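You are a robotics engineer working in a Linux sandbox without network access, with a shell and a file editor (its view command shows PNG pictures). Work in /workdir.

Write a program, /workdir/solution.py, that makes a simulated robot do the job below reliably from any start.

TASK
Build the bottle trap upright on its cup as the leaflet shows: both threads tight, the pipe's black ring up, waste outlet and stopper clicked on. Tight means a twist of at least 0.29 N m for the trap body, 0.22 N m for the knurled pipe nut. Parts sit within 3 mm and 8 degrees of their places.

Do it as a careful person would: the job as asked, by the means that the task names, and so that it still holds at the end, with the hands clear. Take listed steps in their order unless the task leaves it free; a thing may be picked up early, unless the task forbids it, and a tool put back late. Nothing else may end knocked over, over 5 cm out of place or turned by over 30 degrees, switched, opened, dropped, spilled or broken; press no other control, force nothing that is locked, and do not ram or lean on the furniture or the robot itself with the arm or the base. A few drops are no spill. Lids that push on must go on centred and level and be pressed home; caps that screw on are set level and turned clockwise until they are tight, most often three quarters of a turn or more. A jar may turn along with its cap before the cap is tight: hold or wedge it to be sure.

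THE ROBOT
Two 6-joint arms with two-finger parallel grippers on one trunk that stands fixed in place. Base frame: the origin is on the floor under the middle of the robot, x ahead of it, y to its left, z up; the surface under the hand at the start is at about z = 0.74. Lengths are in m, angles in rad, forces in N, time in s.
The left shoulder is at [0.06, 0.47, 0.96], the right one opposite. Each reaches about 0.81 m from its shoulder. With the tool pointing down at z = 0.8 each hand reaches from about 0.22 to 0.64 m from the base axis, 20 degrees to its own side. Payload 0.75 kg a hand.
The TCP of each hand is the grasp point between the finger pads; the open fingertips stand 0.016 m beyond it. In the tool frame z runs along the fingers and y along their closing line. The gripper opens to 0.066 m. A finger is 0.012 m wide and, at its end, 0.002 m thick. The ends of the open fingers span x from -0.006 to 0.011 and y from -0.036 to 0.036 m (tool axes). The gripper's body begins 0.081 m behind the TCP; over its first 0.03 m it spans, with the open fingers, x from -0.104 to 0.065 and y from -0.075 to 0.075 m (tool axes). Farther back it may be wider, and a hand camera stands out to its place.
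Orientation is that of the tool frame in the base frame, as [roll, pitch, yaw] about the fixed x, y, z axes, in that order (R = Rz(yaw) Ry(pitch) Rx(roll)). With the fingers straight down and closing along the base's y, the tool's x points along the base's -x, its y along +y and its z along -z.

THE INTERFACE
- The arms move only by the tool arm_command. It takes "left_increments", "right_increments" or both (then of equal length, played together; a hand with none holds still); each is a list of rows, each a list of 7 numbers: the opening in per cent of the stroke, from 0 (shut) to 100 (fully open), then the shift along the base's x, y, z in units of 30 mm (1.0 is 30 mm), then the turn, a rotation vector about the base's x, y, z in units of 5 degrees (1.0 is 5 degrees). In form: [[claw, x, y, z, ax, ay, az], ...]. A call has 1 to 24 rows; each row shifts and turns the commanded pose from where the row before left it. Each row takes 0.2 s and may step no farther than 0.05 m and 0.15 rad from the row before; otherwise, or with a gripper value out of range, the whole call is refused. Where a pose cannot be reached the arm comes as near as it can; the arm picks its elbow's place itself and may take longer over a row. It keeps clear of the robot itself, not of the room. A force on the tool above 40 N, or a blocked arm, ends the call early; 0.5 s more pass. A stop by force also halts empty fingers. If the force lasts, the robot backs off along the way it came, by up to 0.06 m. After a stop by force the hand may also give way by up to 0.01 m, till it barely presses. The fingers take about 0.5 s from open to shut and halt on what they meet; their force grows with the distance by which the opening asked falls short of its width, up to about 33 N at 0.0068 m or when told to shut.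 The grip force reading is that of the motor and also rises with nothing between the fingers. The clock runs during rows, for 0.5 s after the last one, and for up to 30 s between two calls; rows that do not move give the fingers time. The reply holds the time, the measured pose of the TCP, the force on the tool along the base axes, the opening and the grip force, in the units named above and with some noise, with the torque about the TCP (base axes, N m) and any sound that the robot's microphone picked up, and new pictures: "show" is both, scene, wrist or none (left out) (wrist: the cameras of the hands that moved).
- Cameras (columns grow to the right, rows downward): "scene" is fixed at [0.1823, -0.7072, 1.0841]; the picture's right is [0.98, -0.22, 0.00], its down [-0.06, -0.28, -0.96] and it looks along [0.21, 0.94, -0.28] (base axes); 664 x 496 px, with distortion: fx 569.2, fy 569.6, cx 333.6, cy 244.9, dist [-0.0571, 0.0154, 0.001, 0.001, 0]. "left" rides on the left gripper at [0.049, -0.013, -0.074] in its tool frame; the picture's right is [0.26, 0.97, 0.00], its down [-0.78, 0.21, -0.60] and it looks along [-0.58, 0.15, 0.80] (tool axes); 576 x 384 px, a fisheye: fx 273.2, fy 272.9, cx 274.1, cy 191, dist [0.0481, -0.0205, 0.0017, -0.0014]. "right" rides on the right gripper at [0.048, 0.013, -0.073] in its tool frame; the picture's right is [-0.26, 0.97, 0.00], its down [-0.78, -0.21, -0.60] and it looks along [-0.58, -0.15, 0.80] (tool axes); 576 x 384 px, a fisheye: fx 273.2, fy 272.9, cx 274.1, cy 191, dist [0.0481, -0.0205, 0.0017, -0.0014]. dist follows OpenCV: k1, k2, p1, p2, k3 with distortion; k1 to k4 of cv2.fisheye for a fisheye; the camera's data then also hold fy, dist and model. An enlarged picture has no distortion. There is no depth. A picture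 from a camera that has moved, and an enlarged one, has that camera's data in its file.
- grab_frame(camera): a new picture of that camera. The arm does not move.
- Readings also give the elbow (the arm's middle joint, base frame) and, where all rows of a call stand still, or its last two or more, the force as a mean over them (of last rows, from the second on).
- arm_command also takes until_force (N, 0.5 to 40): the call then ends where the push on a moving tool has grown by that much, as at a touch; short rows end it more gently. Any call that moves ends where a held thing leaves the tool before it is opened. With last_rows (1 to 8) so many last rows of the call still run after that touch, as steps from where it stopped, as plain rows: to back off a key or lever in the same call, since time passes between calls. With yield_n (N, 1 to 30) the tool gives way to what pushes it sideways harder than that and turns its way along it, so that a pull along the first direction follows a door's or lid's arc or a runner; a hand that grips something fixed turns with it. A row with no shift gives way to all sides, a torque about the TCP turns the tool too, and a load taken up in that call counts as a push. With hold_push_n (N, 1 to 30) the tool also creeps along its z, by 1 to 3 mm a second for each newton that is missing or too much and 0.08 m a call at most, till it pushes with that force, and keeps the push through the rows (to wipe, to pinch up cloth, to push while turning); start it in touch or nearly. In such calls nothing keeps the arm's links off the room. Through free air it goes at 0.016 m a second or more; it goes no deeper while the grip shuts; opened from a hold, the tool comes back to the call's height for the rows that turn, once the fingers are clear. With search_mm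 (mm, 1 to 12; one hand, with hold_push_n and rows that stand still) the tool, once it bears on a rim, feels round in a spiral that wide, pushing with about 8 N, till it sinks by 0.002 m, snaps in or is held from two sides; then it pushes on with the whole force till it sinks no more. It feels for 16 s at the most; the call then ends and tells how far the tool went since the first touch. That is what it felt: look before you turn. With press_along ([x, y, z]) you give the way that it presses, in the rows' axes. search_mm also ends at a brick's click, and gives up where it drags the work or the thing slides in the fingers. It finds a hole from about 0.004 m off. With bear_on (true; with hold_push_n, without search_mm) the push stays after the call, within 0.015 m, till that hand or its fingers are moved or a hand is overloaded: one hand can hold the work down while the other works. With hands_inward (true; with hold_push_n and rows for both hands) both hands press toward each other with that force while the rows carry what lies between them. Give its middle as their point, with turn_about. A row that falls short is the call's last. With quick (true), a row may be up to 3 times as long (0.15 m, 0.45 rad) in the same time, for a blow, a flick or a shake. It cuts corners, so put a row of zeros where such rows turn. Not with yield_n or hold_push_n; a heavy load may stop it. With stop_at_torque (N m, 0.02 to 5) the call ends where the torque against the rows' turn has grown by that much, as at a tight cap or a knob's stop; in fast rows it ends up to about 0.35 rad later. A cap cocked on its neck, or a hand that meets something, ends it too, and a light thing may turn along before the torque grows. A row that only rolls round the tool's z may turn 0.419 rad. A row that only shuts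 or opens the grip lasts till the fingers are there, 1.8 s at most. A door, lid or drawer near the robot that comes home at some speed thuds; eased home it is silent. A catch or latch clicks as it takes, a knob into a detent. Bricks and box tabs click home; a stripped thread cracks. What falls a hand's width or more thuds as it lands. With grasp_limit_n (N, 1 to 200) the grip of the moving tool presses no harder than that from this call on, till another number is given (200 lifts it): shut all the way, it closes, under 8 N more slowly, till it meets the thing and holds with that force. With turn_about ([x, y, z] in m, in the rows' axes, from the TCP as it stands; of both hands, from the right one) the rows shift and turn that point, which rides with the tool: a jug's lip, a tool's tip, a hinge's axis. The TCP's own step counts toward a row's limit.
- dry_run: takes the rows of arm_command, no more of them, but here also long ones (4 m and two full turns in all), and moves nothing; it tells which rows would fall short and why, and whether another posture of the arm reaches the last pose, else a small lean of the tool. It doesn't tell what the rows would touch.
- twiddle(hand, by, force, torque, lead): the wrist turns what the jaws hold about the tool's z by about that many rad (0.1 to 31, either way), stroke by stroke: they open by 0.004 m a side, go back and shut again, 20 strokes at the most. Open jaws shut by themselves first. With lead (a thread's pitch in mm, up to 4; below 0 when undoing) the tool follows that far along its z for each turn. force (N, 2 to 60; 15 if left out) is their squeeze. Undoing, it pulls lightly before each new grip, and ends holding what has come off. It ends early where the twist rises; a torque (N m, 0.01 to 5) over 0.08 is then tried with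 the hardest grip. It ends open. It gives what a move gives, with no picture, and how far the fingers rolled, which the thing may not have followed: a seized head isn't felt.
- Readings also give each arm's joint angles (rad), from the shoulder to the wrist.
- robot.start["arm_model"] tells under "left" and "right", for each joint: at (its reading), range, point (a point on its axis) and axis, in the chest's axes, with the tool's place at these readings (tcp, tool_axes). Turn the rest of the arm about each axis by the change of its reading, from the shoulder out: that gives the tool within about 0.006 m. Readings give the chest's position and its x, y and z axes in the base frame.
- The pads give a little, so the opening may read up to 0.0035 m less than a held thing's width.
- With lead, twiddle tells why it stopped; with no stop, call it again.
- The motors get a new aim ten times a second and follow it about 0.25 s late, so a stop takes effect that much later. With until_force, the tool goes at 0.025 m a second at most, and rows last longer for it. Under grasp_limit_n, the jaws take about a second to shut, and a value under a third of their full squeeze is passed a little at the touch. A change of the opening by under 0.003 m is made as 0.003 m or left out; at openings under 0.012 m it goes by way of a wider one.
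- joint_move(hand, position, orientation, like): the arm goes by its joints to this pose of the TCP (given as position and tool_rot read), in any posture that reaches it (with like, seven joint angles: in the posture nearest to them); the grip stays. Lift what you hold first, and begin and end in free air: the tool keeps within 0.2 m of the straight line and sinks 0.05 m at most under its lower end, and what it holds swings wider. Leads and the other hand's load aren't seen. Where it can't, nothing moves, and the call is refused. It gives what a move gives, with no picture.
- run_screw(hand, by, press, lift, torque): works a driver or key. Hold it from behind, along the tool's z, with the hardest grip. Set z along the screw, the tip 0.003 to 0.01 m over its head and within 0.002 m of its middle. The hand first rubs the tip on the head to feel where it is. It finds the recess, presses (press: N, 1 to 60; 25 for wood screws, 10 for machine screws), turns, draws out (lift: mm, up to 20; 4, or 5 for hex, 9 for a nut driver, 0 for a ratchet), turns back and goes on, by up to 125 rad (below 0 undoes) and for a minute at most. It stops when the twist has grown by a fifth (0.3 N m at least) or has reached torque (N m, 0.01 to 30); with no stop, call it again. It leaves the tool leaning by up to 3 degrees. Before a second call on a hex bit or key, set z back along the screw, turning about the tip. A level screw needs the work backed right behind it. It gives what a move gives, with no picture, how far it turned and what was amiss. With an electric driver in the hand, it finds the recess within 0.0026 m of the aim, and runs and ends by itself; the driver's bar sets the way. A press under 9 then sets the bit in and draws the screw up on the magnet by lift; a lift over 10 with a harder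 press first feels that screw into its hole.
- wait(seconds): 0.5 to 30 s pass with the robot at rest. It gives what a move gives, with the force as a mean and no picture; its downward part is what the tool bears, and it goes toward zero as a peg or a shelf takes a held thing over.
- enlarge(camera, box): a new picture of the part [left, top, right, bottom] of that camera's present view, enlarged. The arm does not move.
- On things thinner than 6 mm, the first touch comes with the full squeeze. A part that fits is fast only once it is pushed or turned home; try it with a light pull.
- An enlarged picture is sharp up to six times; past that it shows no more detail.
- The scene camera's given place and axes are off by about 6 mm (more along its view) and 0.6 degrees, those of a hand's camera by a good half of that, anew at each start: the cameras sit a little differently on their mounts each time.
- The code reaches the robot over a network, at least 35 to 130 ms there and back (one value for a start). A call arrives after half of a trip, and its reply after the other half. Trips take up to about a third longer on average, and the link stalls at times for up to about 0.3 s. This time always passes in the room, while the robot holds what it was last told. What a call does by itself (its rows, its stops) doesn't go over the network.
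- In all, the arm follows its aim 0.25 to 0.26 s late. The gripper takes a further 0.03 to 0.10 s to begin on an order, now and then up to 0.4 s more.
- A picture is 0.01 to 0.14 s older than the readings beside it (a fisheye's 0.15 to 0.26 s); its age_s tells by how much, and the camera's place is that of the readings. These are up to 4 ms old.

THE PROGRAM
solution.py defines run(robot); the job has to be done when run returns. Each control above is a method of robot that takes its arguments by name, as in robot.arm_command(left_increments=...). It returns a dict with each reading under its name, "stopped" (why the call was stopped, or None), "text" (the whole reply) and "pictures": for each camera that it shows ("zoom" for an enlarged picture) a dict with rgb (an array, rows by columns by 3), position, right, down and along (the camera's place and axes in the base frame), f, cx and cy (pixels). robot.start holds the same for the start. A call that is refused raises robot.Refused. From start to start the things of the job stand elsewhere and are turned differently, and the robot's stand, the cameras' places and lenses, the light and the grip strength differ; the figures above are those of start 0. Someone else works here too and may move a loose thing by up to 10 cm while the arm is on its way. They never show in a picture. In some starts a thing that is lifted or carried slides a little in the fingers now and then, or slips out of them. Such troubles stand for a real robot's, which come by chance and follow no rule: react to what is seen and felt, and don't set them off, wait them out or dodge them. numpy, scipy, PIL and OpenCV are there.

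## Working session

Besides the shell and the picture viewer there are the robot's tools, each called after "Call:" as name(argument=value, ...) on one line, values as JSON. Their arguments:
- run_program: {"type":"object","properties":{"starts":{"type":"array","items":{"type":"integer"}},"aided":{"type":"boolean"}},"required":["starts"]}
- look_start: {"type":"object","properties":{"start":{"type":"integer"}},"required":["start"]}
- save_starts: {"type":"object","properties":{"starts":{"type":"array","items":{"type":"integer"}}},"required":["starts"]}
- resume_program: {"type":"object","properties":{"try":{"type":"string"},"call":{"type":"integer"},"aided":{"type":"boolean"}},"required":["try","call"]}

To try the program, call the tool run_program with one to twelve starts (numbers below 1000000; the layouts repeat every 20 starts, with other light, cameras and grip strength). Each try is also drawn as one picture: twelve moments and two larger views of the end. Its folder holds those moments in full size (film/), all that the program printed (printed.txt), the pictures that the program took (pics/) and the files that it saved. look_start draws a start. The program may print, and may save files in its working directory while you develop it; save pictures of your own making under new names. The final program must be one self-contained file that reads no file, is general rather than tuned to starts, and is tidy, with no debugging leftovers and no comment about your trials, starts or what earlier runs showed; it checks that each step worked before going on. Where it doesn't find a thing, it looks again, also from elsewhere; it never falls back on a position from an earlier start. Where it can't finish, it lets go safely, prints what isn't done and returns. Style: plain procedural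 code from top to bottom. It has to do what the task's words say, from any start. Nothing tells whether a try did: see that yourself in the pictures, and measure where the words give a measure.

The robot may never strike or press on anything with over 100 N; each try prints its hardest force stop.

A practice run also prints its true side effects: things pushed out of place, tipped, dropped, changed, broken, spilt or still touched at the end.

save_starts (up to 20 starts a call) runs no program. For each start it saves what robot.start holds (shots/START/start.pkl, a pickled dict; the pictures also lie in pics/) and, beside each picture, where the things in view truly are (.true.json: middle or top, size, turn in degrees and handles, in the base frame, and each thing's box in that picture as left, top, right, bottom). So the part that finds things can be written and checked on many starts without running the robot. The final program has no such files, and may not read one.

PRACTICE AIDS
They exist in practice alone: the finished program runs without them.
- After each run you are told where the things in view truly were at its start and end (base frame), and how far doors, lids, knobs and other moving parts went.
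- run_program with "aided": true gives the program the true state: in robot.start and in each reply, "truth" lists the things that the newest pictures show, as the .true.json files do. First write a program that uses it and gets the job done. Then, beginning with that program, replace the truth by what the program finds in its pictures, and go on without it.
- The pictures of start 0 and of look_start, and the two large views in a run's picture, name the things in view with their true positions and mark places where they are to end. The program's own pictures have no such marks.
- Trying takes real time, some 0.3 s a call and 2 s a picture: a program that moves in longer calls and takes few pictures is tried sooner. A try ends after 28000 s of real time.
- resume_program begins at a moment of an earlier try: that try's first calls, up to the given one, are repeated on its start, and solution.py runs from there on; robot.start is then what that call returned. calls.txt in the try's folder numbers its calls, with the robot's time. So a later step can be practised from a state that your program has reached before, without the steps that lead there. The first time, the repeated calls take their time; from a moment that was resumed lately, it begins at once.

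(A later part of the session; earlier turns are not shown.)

View /workdir/view/a.png

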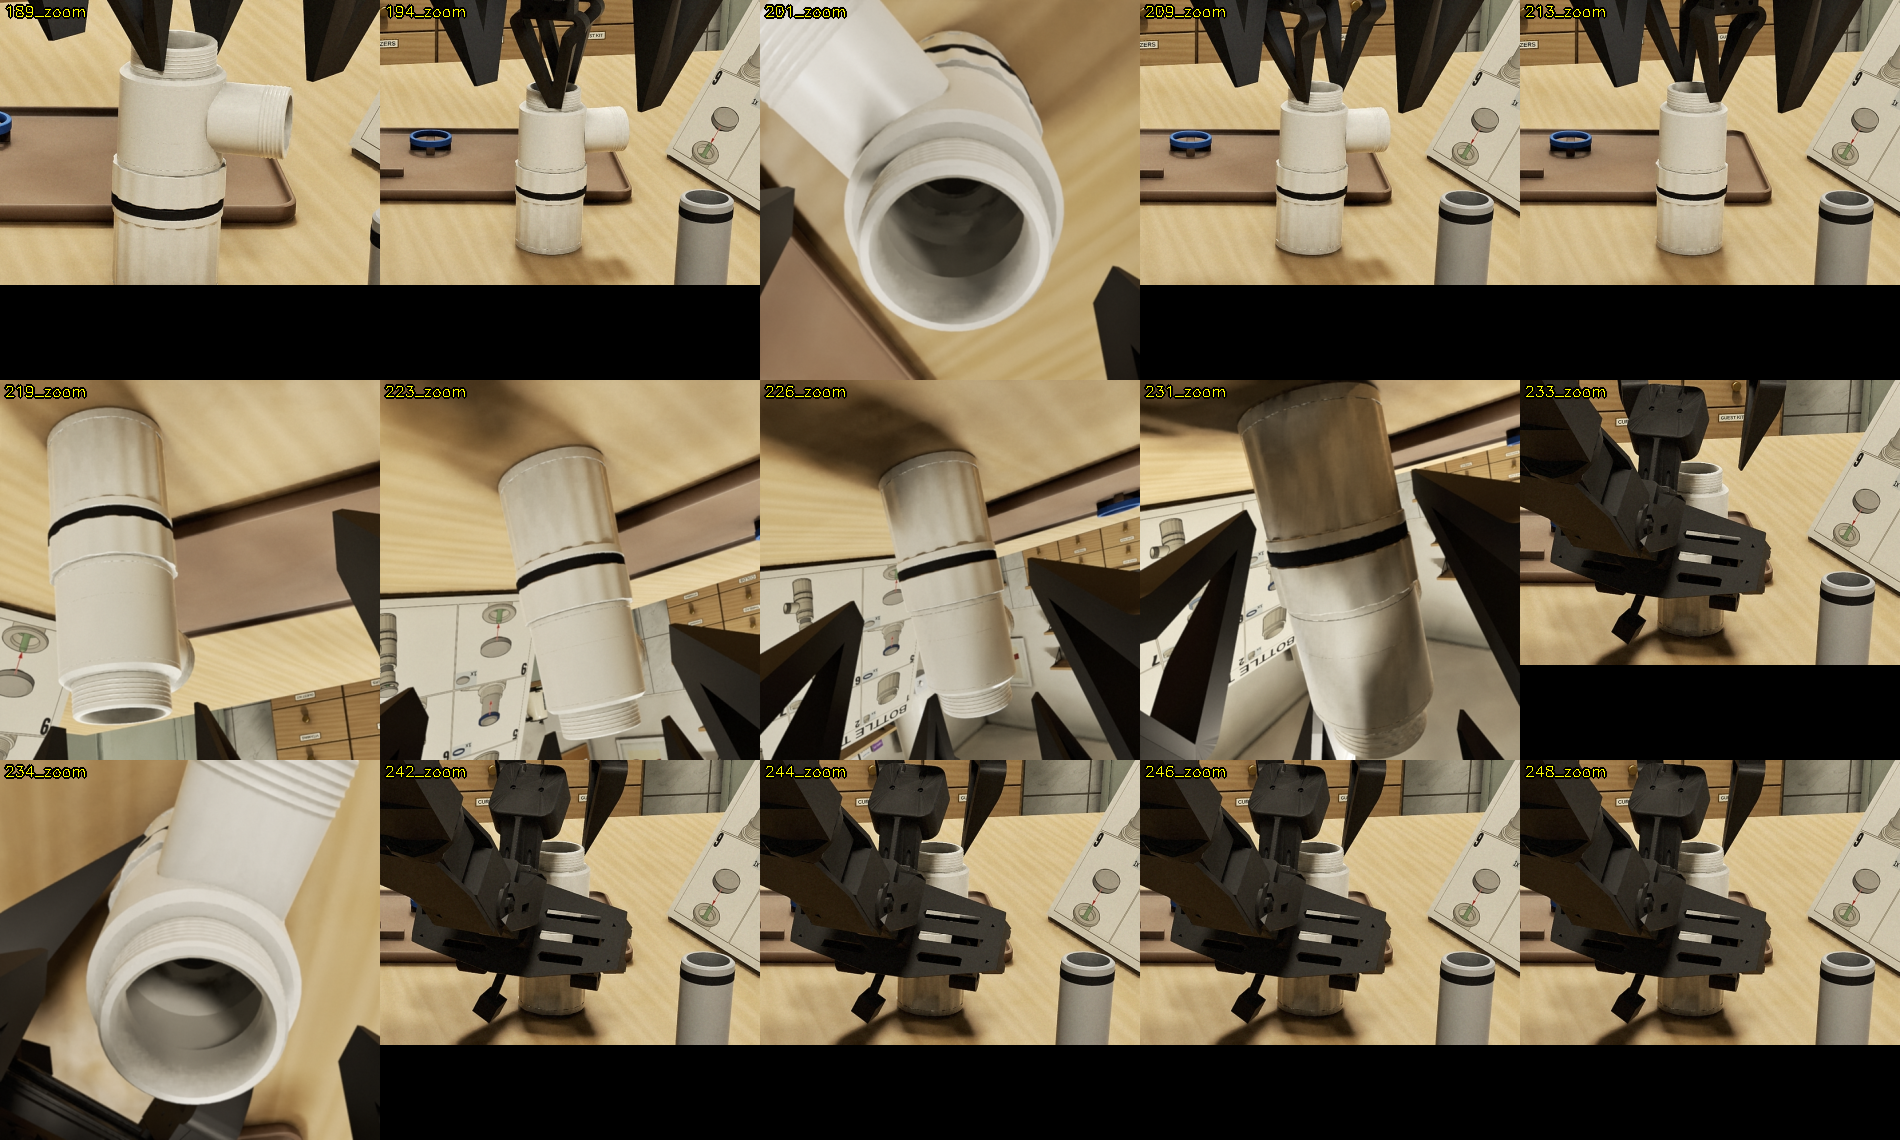

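```bash
cd /workdir; ls; ls dev
```

```text
__pycache__
dev
pics
runs
shots
solution.py
start0
view
a1.py
a10.py
a11.py
a2.py
a3.py
a4.py
a5.py
a6.py
a7.py
a8.py
a9.py
b1.py
b2.py
b3.py
b4.py
c1.py
c2.py
dbg.py
e1.py
e10.py
e11.py
e12.py
e13.py
e14.py
e2.py
e3.py
e4.py
e5.py
e6.py
e7.py
e8.py
e9.py
explib.py
fingers.pkl
fit0.py
fits004.pkl
fits005.pkl
kin.py
last.sh
lib.py
mk.sh
mot.py
p1_geo.py
p2_shapes.py
p3_vis.py
p4_mot.py
p5_see.py
param_shapes.py
shapes.py
sheet.py
showfits.py
sym.pkl
vis.py
vis_old.py
```

```bash
cd /workdir/dev; cat p1_geo.py p2_shapes.py p3_vis.py
```

```text
import math

import cv2
import numpy as np
from scipy.spatial import ConvexHull
from scipy.spatial.transform import Rotation

UP = np.array([0.0, 0.0, 1.0])
HANDS = ("left", "right")
TABLE = 0.74
WIDE = 0.066
STIFFNESS = np.array([43.0, 265.0, 227.0, 10.4, 37.0, 10.4])
SAG = np.array([0.0, 16.5, 10.5, 0.0, 0.0, 0.0]) / 1000
FRICTION = np.array([2.5, 12.6, 7.5, 3.6, 4.3, 1.5]) / 1000
SCATTER = np.array([0.00055] * 3 + [0.0022] * 3)

state = {}
arms = {}
sightings = []

# Half cross-sections of the parts as (radius, height, marks) in mm. R marks a rim that shows as an edge,
# S a face that gives a silhouette.
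SECTIONS = {
    "cup": [(0, 0, ""), (25.3, 0, ""), (26.2, 0.8, "RS"), (26.2, 41.4, ""), (27, 41.4, "RS"), (27, 44.6, "R"), (22.5, 44.6, "RS"), (22.5, 59, "R"), (21.5, 60, "R"), (19.5, 60, "R"), (19.5, 40.9, "R"), (22, 40.9, ""), (22, 4.7, "R"), (0, 4.7, "")],
    "seal": [(23.7, 0, "R"), (26.5, 0, ""), (27, 0.5, "RS"), (27, 4.6, "R"), (26.6, 5, ""), (23.7, 5, "R")],
    "washer": [(17.1, 0, "R"), (19.6, 0, ""), (20, 0.4, "RS"), (20, 5.5, "R"), (19.5, 6, ""), (17.1, 6, "R")],
    "body": [(23.5, 0, ""), (25.3, 0, ""), (26.8, 1.5, "RS"), (26.8, 17.1, "R"), (25, 17.1, "S"), (25, 60.3, "R"), (23, 62.9, ""), (20, 62.9, "RS"), (20, 75.2, "R"), (19.2, 76, "R"), (17.2, 76, "R"), (17.2, 61.9, "R"), (21, 61.9, ""), (21, 17, ""), (23.5, 17, "")],
    "spout": [(12.3, 20, ""), (15.9, 20, "S"), (15.9, 44, ""), (15.8, 44, "S"), (15.8, 55, "R"), (12.3, 55, "R")],
    "pipe": [(12.8, 0, ""), (14.8, 0, ""), (16, 1.2, "RS"), (16, 89, "RS"), (16, 94.6, "RS"), (16, 98.6, "R"), (14.8, 100, "R"), (12.8, 100, "R")],
    "nut": [(21.4, 0, "R"), (25, 0, "RS"), (25, 16, ""), (25, 16, "S"), (25, 18.6, "R"), (23.5, 20.2, "R"), (16.6, 20.2, "R"), (16.6, 16.9, "R"), (21.4, 16.9, "")],
    "outlet": [(16.5, 0, ""), (20.2, 0, ""), (20.5, 0.4, "RS"), (20.5, 37.3, ""), (29, 37.3, "RS"), (29, 38.7, "R"), (27.8, 40, "R"), (18.4, 40, "R"), (16.9, 37.1, "R"), (16.9, 17.2, ""), (11.8, 17.2, "R"), (11.8, 14.4, "R"), (16.5, 14.4, "")],
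    "sieve": [(0, 0, ""), (15.3, 0, ""), (16.2, 0.9, "RS"), (16.2, 10.8, "R"), (16.2, 10.9, "R"), (12.4, 10.9, "R"), (12.4, 2, ""), (4.5, 2, "S"), (4.5, 32.9, "R"), (3.5, 34, "R"), (0, 34, "")],
    "stopper": [(0, 0, ""), (24, 0, "RS"), (24, 5, ""), (27, 5, "RS"), (27, 11, "RS"), (22, 13.8, "S"), (16, 16.3, "S"), (9, 18.1, ""), (0, 19, "")],
}
PROFILES = {name: np.array([corner[:2] for corner in section]) / 1000 for name, section in SECTIONS.items()}
SPOUT_HEIGHT = 0.0408

# Corners of a finger in tool axes, y counted from its side of the gap.
FINGER = np.array([[x, y, z] for z, xs, ys in ((16, (-1.5, 8.3), (0, 1.9)), (-14, (-12, 14.4), (2.9, 15)), (-45, (-23, 28), (5.9, 29)), (-85, (-25, 25), (9, 30))) for x in xs for y in ys]) / 1000
FINGER_FACES = np.unique(ConvexHull(FINGER).equations.round(6), axis=0)
FINGER_EDGES = ((3, 7), (2, 0), (0, 4))


def unit(vector):
    return np.asarray(vector, float) / np.linalg.norm(vector)


def turn(vector):
    return Rotation.from_rotvec(vector).as_matrix()


def turn_between(a, b):
    return Rotation.from_matrix(b @ a.T).as_rotvec()


def nearest_rotation(matrix):
    u, _, vt = np.linalg.svd(matrix)
    return u @ vt


def across(axis, hint):
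    first = hint - axis * (hint @ axis)
    first = unit(first if np.linalg.norm(first) > 1e-9 else np.cross(axis, [0.6, 0.8, 0.0]))
    return first, np.cross(axis, first)


def project(view, points):
    local = (np.asarray(points) - view["at"]) @ view["axes"]
    x, y, z = local[..., 0], local[..., 1], local[..., 2]
    if view.get("model") == "fisheye":
        radius = np.hypot(x, y) + 1e-12
        angle = np.arctan2(radius, z)
        k, a2 = view["dist"], angle * angle
        scale = angle * (1 + a2 * (k[0] + a2 * (k[1] + a2 * (k[2] + a2 * k[3])))) / radius
    else:
        scale = 1 / np.maximum(z, 1e-4)
    return np.stack([view["cx"] + view["f"] * scale * x, view["cy"] + view.get("fy", view["f"]) * scale * y], -1)


def make_view(picture, at, axes, fingers=()):
    smooth = cv2.GaussianBlur(np.sqrt(picture["rgb"].astype(np.float32) + 8) * 16, (0, 0), 0.9)
    return {**picture, "at": at, "axes": axes, "fingers": fingers, "smooth": smooth}


def inside(view, pixels, margin=4):
    height, width = view["rgb"].shape[:2]
    return (pixels[..., 0] > margin) & (pixels[..., 0] < width - margin) & (pixels[..., 1] > margin) & (pixels[..., 1] < height - margin)


def behind_fingers(view, points):
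    hit = np.zeros(len(points), bool)
    for origin, axes in view["fingers"]:
        normals = FINGER_FACES[:, :3] @ axes.T
        start = normals @ (view["at"] - origin) + FINGER_FACES[:, 3] - 0.0007
        rate = (points - view["at"]) @ normals.T
        crossing = -start / np.where(np.abs(rate) < 1e-12, 1e-12, rate)
        enter, leave = np.where(rate < 0, crossing, 0).max(1), np.where(rate >= 0, crossing, 1).min(1)
        hit |= enter < np.minimum(leave, 1)
    return hit


def behind_part(name, base, axis, eye, points):
    """Which points a turned part hides from the eye."""
    profile = PROFILES[name]
    start, ray = points - base, eye - points
    z0, dz = start @ axis, ray @ axis
    a = (ray * ray).sum(1) - dz * dz
    b = (start * ray).sum(1) - z0 * dz
    c = (start * start).sum(1) - z0 * z0
    r1, z1 = profile[:, :1], profile[:, 1:]
    r2, z2 = np.roll(r1, -1, 0), np.roll(z1, -1, 0)
    rise = np.where(np.abs(z2 - z1) < 2e-6, 2e-6, z2 - z1)
    slope = (r2 - r1) / rise
    r0, dr = r1 + slope * (z0 - z1), slope * dz
    qa, qb, qc = a - dr * dr, b - r0 * dr, c - r0 * r0
    disc = qb * qb - qa * qc
    root = np.sqrt(np.maximum(disc, 0))
    hit = np.zeros(len(points), bool)
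    for sign in (-1, 1):
        t = (-qb + sign * root) / np.where(np.abs(qa) < 1e-14, 1e-14, qa)
        share = (z0 + t * dz - z1) / rise
        hit |= ((disc > 0) & (t > 0) & (t < 1) & (share >= 0) & (share <= 1)).any(0)
    return hit


def part_edges(name, base, axis, eye, spacing):
    """Points and tangents on the rims and the silhouette of a turned part."""
    profile = PROFILES[name]
    e1, e2 = across(axis, eye - base)
    far, high = (eye - base) @ e1, (eye - base) @ axis
    step = np.roll(profile, -1, 0) - profile
    normal = np.stack([step[:, 1], -step[:, 0]], 1) / np.linalg.norm(step, axis=1)[:, None]
    rows = [np.zeros((0, 10))]
    for i, (_, _, marks) in enumerate(SECTIONS[name]):
        (r, z), (nr, nz) = profile[i], normal[i]
        if "R" in marks:
            count = max(16, int(2 * math.pi * r / spacing))
            phi = (np.arange(count) + 0.5) * 2 * math.pi / count
            rows.append(np.stack(np.broadcast_arrays(phi, r, z, *unit(normal[i] + normal[i - 1]), 1.0, 0.0, 0.0, i, 0.0), 1))
        if "S" in marks and abs(cosine := (r - nz * (high - z) / nr) / max(far, 1e-6)) < 0.97:
            length = np.linalg.norm(step[i])
            count = max(1, int(length / spacing))
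            share = np.tile((np.arange(count) + 0.5) / count, 2)
            phi = np.repeat([1, -1], count) * math.acos(cosine)
            rows.append(np.stack(np.broadcast_arrays(phi, r + share * step[i, 0], z + share * step[i, 1], nr, nz, 0.0, *step[i] / length, i, share), 1))
    phi, r, z, nr, nz, tphi, tr, tz, corner, share = np.vstack(rows).T[:, :, None]
    radial = np.cos(phi) * e1 + np.sin(phi) * e2
    return base + r * radial + z * axis, tphi * np.cross(axis, radial) + tr * radial + tz * axis, nr * radial + nz * axis, np.hstack([corner, share, radial])


def solids(thing):
    """The turned solids of a thing: name, foot and axis of each."""
    found = [(name, thing["base"] + height * thing["axis"], thing["axis"]) for name, height in thing["parts"].items()]
    if "body" in thing["parts"] and thing.get("spout") is not None:
        found.append(("spout", thing["base"] + (thing["parts"]["body"] + SPOUT_HEIGHT) * thing["axis"], across(thing["axis"], thing["spout"])[0]))
    return found


def in_sight(view, points, things):
    seen = inside(view, project(view, points)) & ~behind_fingers(view, points)
    for thing in things:
        for solid in solids(thing):
            seen[seen] = ~behind_part(*solid, view["at"], points[seen])
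    return seen


def outline(view, thing, spacing, others=()):
    """The edge points of a thing that the camera sees, with their tangents."""
    points, tangents, outward, _ = map(np.vstack, zip(*(part_edges(*solid, view["at"], spacing) for solid in solids(thing))))
    seen = in_sight(view, points + 1e-4 * outward, [thing, *others])
    return points[seen], tangents[seen]


def edge_normals(view, points, tangents):
    pixels = project(view, points)
    along = project(view, points + 1e-4 * tangents) - pixels
    along /= np.linalg.norm(along, axis=-1)[..., None] + 1e-12
    return pixels, np.stack([-along[..., 1], along[..., 0]], -1)


def find_edges(view, pixels, normals, reach):
    """Offsets and strengths of the strongest edges on the normal through each pixel."""
    offsets = np.arange(-reach - 2, reach + 3, dtype=float)
    line = 0
    for side in (-2, 0, 2):
        at = (pixels + side * normals[:, ::-1] * [1, -1])[:, None] + offsets[:, None] * normals[:, None]
        line = line + cv2.remap(view["smooth"], at.astype(np.float32), None, cv2.INTER_LINEAR, borderMode=cv2.BORDER_REPLICATE) / 3
    slope = np.linalg.norm(line[:, 2:] - line[:, :-2], axis=2) / 2
    before, here, after = slope[:, :-2], slope[:, 1:-1], slope[:, 2:]
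    peak = np.where((here > before) & (here >= after), here, 0)
    shift = offsets[2:-2] + np.clip(0.5 * (before - after) / np.minimum(before - 2 * here + after, -1e-9), -0.5, 0.5)
    best = np.argsort(-peak, 1)[:, :5]
    peak = np.take_along_axis(peak, best, 1)
    return np.take_along_axis(shift, best, 1), peak ** 2 / (peak ** 2 + 1.5 ** 2)


def edge_field(view, blur):
    """Smoothed edge direction of each pixel as a double-angle vector."""
    gx = cv2.Sobel(view["smooth"], cv2.CV_32F, 1, 0) / 8
    gy = cv2.Sobel(view["smooth"], cv2.CV_32F, 0, 1) / 8
    xx, yy, xy = (gx * gx).sum(2), (gy * gy).sum(2), (gx * gy).sum(2)
    return cv2.GaussianBlur(np.dstack([xx - yy, 2 * xy]) / (xx + yy + 14)[..., None], (0, 0), blur)


def edge_score(field, pixels, normals):
    value = cv2.remap(field, pixels.astype(np.float32), None, cv2.INTER_LINEAR)
    nx, ny = normals[..., 0], normals[..., 1]
    return (value[..., 0] * (nx * nx - ny * ny) + value[..., 1] * 2 * nx * ny).mean(-1)


def snap(view, points, tangents, centre, blur, stiffness, pull):
    """The shift and turn about centre that lay model edges on the picture's edges, and the share that match."""
    pixels, normals = edge_normals(view, points, tangents)
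    offsets, strengths = find_edges(view, pixels, normals, int(3 * blur + 2))
    slope = np.stack([((project(view, points + 1e-5 * e) - pixels) * normals).sum(1) / 1e-5 for e in np.eye(3)], 1)
    jacobian = np.hstack([slope, np.cross(points - centre, slope)])
    move = np.zeros(6)
    for _ in range(6):
        belief = strengths * np.exp(-0.5 * ((offsets - (jacobian @ move)[:, None]) / blur) ** 2)
        belief /= (belief.sum(1)[:, None] + 0.15) * blur ** 2
        move = np.linalg.solve(jacobian.T @ (belief.sum(1)[:, None] * jacobian) + np.diag(stiffness), jacobian.T @ (belief * offsets).sum(1) + stiffness * pull)
    return move, (strengths * np.exp(-0.5 * ((offsets - (jacobian @ move)[:, None]) / 1.2) ** 2)).max(1).mean()


def height_of(thing):
    return max(height + PROFILES[name][:, 1].max() for name, height in thing["parts"].items())


def refine(view, thing, others=(), blurs=(5, 3, 2, 1.3, 1, 1), lean=0.05):
    thing, upright = {**thing, "match": 0.0}, thing["axis"]
    stiffness = np.array([1e4, 1e4, 1e4, *[10 / lean ** 2] * 3])
    for blur in blurs:
        points, tangents = outline(view, thing, 0.001, others)
        if len(points) < 30:
            return {**thing, "match": 0.0}
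        centre = points.mean(0)
        move, thing["match"] = snap(view, points, tangents, centre, blur, stiffness, np.r_[0, 0, 0, np.cross(thing["axis"], upright)])
        thing["base"], thing["axis"] = centre + move[:3] + turn(move[3:]) @ (thing["base"] - centre), turn(move[3:]) @ thing["axis"]
    return thing


def fit(view, thing, others=(), span=0.012, depth=0.012, lean=0.05):
    """The place and axis near the given ones at which a thing best matches the picture."""
    points, tangents = outline(view, thing, 0.003, others)
    if len(points) < 10:
        return {**thing, "match": 0.0}
    ray = points.mean(0) - view["at"]
    e1, e2 = across(unit(ray), view["axes"][:, 0])
    field = edge_field(view, max(1, 0.0006 * view["f"] / np.linalg.norm(ray)))
    grid = np.arange(-span, span + 1e-9, 0.001)
    plane = (grid[:, None, None] * e1 + grid[:, None] * e2).reshape(-1, 3)
    starts = []
    for deep in np.linspace(-depth, depth, 2 * math.ceil(depth / 0.004) + 1):
        shifts = plane + deep * unit(ray)
        scores = edge_score(field, *edge_normals(view, points + shifts[:, None], tangents))
        starts.append((scores.max(), shifts[scores.argmax()]))
    starts.sort(key=lambda start: -start[0])
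    return max((refine(view, {**thing, "base": thing["base"] + shift}, others, lean=lean) for _, shift in starts[:4]), key=lambda found: found["match"])


def find_mount(picture, at, axes, gap):
    """Where a hand's camera sits in tool axes, from the edges of the fingers in its picture."""
    view = make_view(picture, at, axes)
    share = np.linspace(0.08, 0.92, 16)[:, None]
    edges = [((FINGER[a] + [0, gap / 2, 0]) * [1, side, 1], (FINGER[b] - FINGER[a]) * [1, side, 1]) for side in (-1, 1) for a, b in FINGER_EDGES]
    points = np.vstack([start + share * way for start, way in edges])
    tangents = np.repeat([unit(way) for _, way in edges], len(share), 0)
    grid = np.arange(-0.0105, 0.011, 0.00075)
    shifts = np.stack(np.meshgrid(grid, grid, grid), -1).reshape(-1, 3)
    view["at"] = at - shifts[edge_score(edge_field(view, 2.0), *edge_normals(view, points + shifts[:, None], tangents)).argmax()]
    for blur in (3, 2, 1, 1):
        seen = inside(view, project(view, points))
        move, match = snap(view, points[seen], tangents[seen], view["at"], blur, np.array([1e4] * 3 + [1e9] * 3), np.zeros(6))
        view["at"] = view["at"] - move[:3]
    return view["at"], match
```

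```bash
cd /workdir/dev; cat p4_mot.py p5_see.py
```

```text
def call(name, **arguments):
    reply = getattr(state["robot"], name)(**arguments)
    if "left_position" in reply:
        state["reading"] = reply
    return reply


def reading(hand, name):
    return state["reading"][hand + "_" + name]


def set_up_arm(hand):
    start = state["robot"].start
    model, chest, picture = start["arm_model"][hand], np.array(start["chest position"]), start["pictures"][hand]
    axes = np.delete(model["axis"], 2, 0)
    tool = Rotation.from_euler("xyz", start[hand + "_tool_rot"]).as_matrix()
    arms[hand] = {
        "home": np.delete(model["at"], 2), "range": np.delete(model["range"], 2, 0),
        "points": np.delete(model["point"], 2, 0) + chest, "axes": axes / np.linalg.norm(axes, axis=1)[:, None],
        "tcp": model["tcp"] + chest, "tool": nearest_rotation(np.transpose(model["tool_axes"])),
        "spin": np.sign(axes[5] @ model["tool_axes"][2]), "offset": np.zeros(6), "shift": np.zeros(3),
        "lag": np.r_[SAG, FRICTION], "doubt": np.diag([3e-3] * 6 + [1e-3] * 6) ** 2, "opening": WIDE, "held": None,
        "eye": tool.T @ (np.array(picture["position"]) - start[hand + "_position"]),
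        "eye_axes": nearest_rotation(tool.T @ np.transpose([picture["right"], picture["down"], picture["along"]])),
    }


def forward(hand, q):
    """Tool position, tool axes and Jacobian as the robot reckons them at these joint angles."""
    arm = arms[hand]
    rotation, shift, axes, points = np.eye(3), np.zeros(3), [], []
    for point, axis, step in zip(arm["points"], arm["axes"], turn(arm["axes"] * (q - arm["home"])[:, None])):
        axes.append(rotation @ axis)
        points.append(rotation @ point + shift)
        shift = shift + rotation @ (point - step @ point)
        rotation = rotation @ step
    tcp = rotation @ arm["tcp"] + shift
    return tcp, rotation @ arm["tool"], np.vstack([np.cross(axes, tcp - np.array(points)).T, np.transpose(axes)])


def joints(hand):
    """The joint readings, sharpened by the reading of the tool's pose."""
    q = np.delete(reading(hand, "joint angles"), 2)
    tcp, tool, jacobian = forward(hand, q)
    error = np.r_[reading(hand, "position") - tcp, turn_between(tool, Rotation.from_euler("xyz", reading(hand, "tool_rot")).as_matrix())]
    weighted = jacobian.T * [16, 16, 16, 1, 1, 1]
    return q + np.linalg.solve(weighted @ jacobian + np.eye(6), weighted @ error)


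def pose(hand, q=None, point=np.zeros(3)):
    """Where a point of the tool truly is, the tool's true axes, and the Jacobian of that point."""
    tcp, tool, jacobian = forward(hand, (joints(hand) if q is None else q) + arms[hand]["offset"])
    jacobian[:3] += np.cross(jacobian[3:].T, tool @ point).T
    return tcp + arms[hand]["shift"] + tool @ point, tool, jacobian


def solve(hand, q, point, axis, goal, goal_axis=UP):
    """Joint angles that bring a point and an axis of the tool to their goals, the wrist's roll kept."""
    q = np.array(q, float)
    for _ in range(30):
        at, tool, jacobian = pose(hand, q, point)
        a = np.vstack([jacobian[:3, :5], 0.3 * np.cross(jacobian[3:, :5].T, tool @ axis).T])
        step = np.linalg.solve(a.T @ a + 1e-4 * np.eye(5), a.T @ np.r_[goal - at, 0.3 * (goal_axis - tool @ axis)])
        q[:5] += step * min(1, 0.4 / (np.abs(step).max() + 1e-12))
        q[2] = max(q[2], 0.2)
        if np.abs(step).max() < 3e-5:
            break
    return q


def lag_terms(hand, q, way):
    lever = np.ones(6)
    lever[1] = -forward(hand, q)[2][2, 1] / 0.45
    return np.hstack([np.diag(lever), np.diag(-way * lever)])


def command_for(hand, q, way=np.zeros(6)):
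    """The command under which the joints, moving this way, come to rest at q."""
    return q - lag_terms(hand, q, way) @ arms[hand]["lag"]


def anchor(hand):
    """Make the commanded pose known by a joint move to where the arm is."""
    q = command_for(hand, joints(hand))
    tcp, tool, _ = forward(hand, q)
    call("joint_move", hand=hand, position=tcp.tolist(), orientation=Rotation.from_matrix(tool).as_euler("xyz").tolist(), like=np.insert(q, 2, 0).tolist())
    arms[hand]["command"] = q


def play(hand, commands, **options):
    """Send commanded joint angles as rows of tool increments."""
    arm = arms[hand]
    claw = float(np.clip(arm["opening"] / WIDE * 100, 0, 100))
    rows, reached = [], []
    last = arm["command"]
    before = forward(hand, last)
    for command in commands:
        goal = forward(hand, command)
        count = int(max(np.linalg.norm(goal[0] - before[0]) / 0.04, np.linalg.norm(turn_between(before[1], goal[1])) / 0.14)) + 1
        for k in range(1, count + 1):
            reached.append(last + (command - last) * k / count)
            after = forward(hand, reached[-1])
            rows.append([claw, *((after[0] - before[0]) / 0.03).tolist(), *(np.degrees(turn_between(before[1], after[1])) / 5).tolist()])
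            before = after
        last = command
    for first in range(0, len(rows), 24):
        reply = call("arm_command", **{hand + "_increments": rows[first:first + 24]}, show="none", **options)
        arm["command"] = reached[min(first + 24, len(rows)) - 1]
        if reply["stopped"]:
            arm["command"] = joints(hand)
            break
    return reply


def follow(hand, path, learn=True, **options):
    """Lead the joints along a path, commanding each ahead by its sag and friction, and learn these from where they land."""
    arm, begin, commands = arms[hand], joints(hand), []
    mark, way = begin, np.zeros(6)
    for q, ahead in zip(path, path[1:] + path[-1:]):
        moving = np.abs(ahead - mark) > 0.001
        mark, way = np.where(moving, q, mark), np.where(moving, np.sign(ahead - mark), way)
        commands.append(command_for(hand, q, way))
    reply = play(hand, commands + commands[-1:], **options)
    now = joints(hand)
    moved = (way != 0) & (np.abs(now - begin) > 0.001)
    if learn and moved.any() and not reply["stopped"]:
        jacobian = forward(hand, now)[2] / SCATTER[:, None]
        scatter = np.linalg.inv(jacobian.T @ jacobian + np.eye(6) / 0.03 ** 2)
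        travel = np.abs(now - begin)[:5].max()
        arm["doubt"][:6, :6] += scatter * (0.05 + 4 * travel) + np.eye(6) * (0.006 * travel) ** 2
        arm["doubt"][6:, 6:] += np.eye(6) * (0.002 * travel) ** 2
        terms = lag_terms(hand, now, way)[moved]
        gain = arm["doubt"] @ terms.T @ np.linalg.inv(terms @ arm["doubt"] @ terms.T + scatter[moved][:, moved] + np.eye(moved.sum()) * 0.0007 ** 2)
        arm["lag"] += gain @ np.clip(now - path[-1], -0.02, 0.02)[moved]
        arm["doubt"] -= gain @ terms @ arm["doubt"]
    return reply


def upright(tilt):
    """The vertical in tool axes when the fingers point outward by this angle."""
    return np.array([-math.sin(tilt), 0, -math.cos(tilt)])


def plan(hand, q, point, axis, goal, goal_axis=UP, roll=None, speed=0.03):
    """Joint angles along a straight way of a point of the tool, starting and ending gently."""
    at, tool, _ = pose(hand, q, point)
    swing = Rotation.align_vectors([goal_axis], [tool @ axis])[0].as_rotvec()
    first_roll = q[5]
    spin = 0 if roll is None else roll * arms[hand]["spin"] - arms[hand]["offset"][5] - q[5]
    count = int(1.5 * max(np.linalg.norm(goal - at) / speed, np.linalg.norm(swing) / 0.1, abs(spin) / 0.13)) + 2
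    path = []
    for share in np.arange(1, count + 1) / count:
        share = share * share * (3 - 2 * share)
        q = solve(hand, np.r_[q[:5], first_roll + share * spin], point, axis, at + share * (goal - at), turn(share * swing) @ tool @ axis)
        path.append(q)
    return path


def move(hand, point, axis, goal, goal_axis=UP, roll=None, speed=0.03, **options):
    return follow(hand, plan(hand, joints(hand), point, axis, goal, goal_axis, roll, speed), **options)


def settle(hand, point, axis, goal, goal_axis=UP, within=0.0007, within_height=0.001, tries=4):
    """Correct the place of a point of the tool until it is near enough; tells whether it is."""
    for remaining in range(tries, -1, -1):
        error = goal - pose(hand, None, point)[0]
        if math.hypot(*error[:2]) < within and abs(error[2]) < within_height:
            return True
        if remaining:
            move(hand, point, axis, goal, goal_axis, speed=0.008)
    return False


def set_grip(hand, opening, rows=4, **options):
    arms[hand]["opening"] = opening
    return play(hand, [command_for(hand, joints(hand))] * rows, **options)


def placed(thing, origin, axes):
    """A thing given in a frame, in the frame in which that one has this origin and these axes."""
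    spout = thing.get("spout")
    return {**thing, "base": origin + axes @ thing["base"], "axis": axes @ thing["axis"], "spout": None if spout is None else axes @ spout}


def in_tool(hand, thing):
    at, tool, _ = pose(hand)
    return placed(thing, -tool.T @ at, tool.T)


def in_room(hand, thing):
    return placed(thing, *pose(hand)[:2])


def hand_view(hand, picture):
    at, tool, _ = pose(hand)
    fingers = [(at + side * tool[:, 1] * reading(hand, "finger_gap") / 2, tool * [1, side, 1]) for side in (-1, 1)]
    return make_view(picture, at + tool @ arms[hand]["eye"], tool @ arms[hand]["eye_axes"], fingers)


def look(hand, things, margin=0.008):
    """An enlarged view of these things from a hand's camera."""
    at, tool, _ = pose(hand)
    lens = {**state["lenses"][hand], "at": at + tool @ arms[hand]["eye"], "axes": tool @ arms[hand]["eye_axes"]}
    ring = np.array([[math.cos(angle), math.sin(angle), 0] for angle in np.arange(12) * math.pi / 6])
    pixels = project(lens, np.vstack([base + z * axis + (r + margin) * ring for thing in things for name, base, axis in solids(thing) if name != "spout" for r, z in PROFILES[name]]))
    low, high = pixels.min(0), pixels.max(0)
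    half = int(np.clip((high - low).max() / 2 + 6, 40, 150))
    u, v = np.clip((low + high) / 2, half, [576 - half, 384 - half]).astype(int).tolist()
    return hand_view(hand, call("enlarge", camera=hand, box=[u - half, v - half, u + half, v + half])["pictures"]["zoom"])


def calibrate_mount(hand):
    picture = call("enlarge", camera=hand, box=[140, 60, 420, 340])["pictures"]["zoom"]
    eye, match = find_mount(picture, arms[hand]["eye"], arms[hand]["eye_axes"], reading(hand, "finger_gap"))
    if match > 0.7:
        arms[hand]["eye"] = eye
    return match > 0.7


def calibrate_joints():
    """Fit the offsets of the joint readings so that all sightings of standing parts agree, upright and at their heights."""
    marks = sorted({sighting["mark"] for sighting in sightings})
    spread = np.array(([0.03, 0.015, 0.015, 0.05, 0.04, 0.05] + [0.002] * 3) * 2)
    places = np.zeros((len(marks), 2))
    for round_ in range(4):
        rows = [np.eye(18, 18 + 2 * len(marks)) / spread[:, None]]
        errors = [-np.concatenate([arms[hand][key] for hand in HANDS for key in ("offset", "shift")]) / spread]
        for sighting in sightings:
            at, tool, jacobian = pose(sighting["hand"], sighting["q"], sighting["point"])
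            axis, first, mark = tool @ sighting["axis"], 9 * HANDS.index(sighting["hand"]), marks.index(sighting["mark"])
            row = np.zeros((5, 18 + 2 * len(marks)))
            row[:3, first:first + 9] = np.hstack([jacobian[:3], np.eye(3)])
            row[3:, first:first + 6] = np.cross(jacobian[3:].T, axis).T[:2]
            row[:2, 18 + 2 * mark:20 + 2 * mark] = -np.eye(2)
            error = (np.r_[places[mark], sighting["height"], 0, 0] - np.r_[at, axis[:2]]) / sighting["spread"]
            weight = 1 / np.sqrt(1 + (error / 2.5) ** 2) if round_ else np.ones(5)
            rows.append(row * (weight / sighting["spread"])[:, None])
            errors.append(error * weight)
        step = np.linalg.lstsq(np.vstack(rows), np.concatenate(errors), rcond=None)[0]
        places += step[18:].reshape(-1, 2)
        for hand, part in zip(HANDS, (step[:9], step[9:18])):
            arms[hand]["offset"] += part[:6]
            arms[hand]["shift"] += part[6:]


def sight(hand, thing, floor):
    """Learn from a part seen standing on a floor of known height; gives the part as it is then placed."""
    local, height = in_tool(hand, thing), height_of(thing)
    point = local["base"] + height * local["axis"]
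    distance = np.linalg.norm(point - arms[hand]["eye"])
    sightings.append({"hand": hand, "q": joints(hand), "point": point, "axis": local["axis"], "mark": thing["mark"], "height": floor + height,
                      "spread": np.array([0.0003 + 0.005 * distance] * 2 + [0.0006 + 0.008 * distance] + [0.005 if height > 0.03 else 0.01] * 2)})
    calibrate_joints()
    return in_room(hand, local)


def new_mark():
    state["marks"] = state.get("marks", 0) + 1
    return state["marks"]
```

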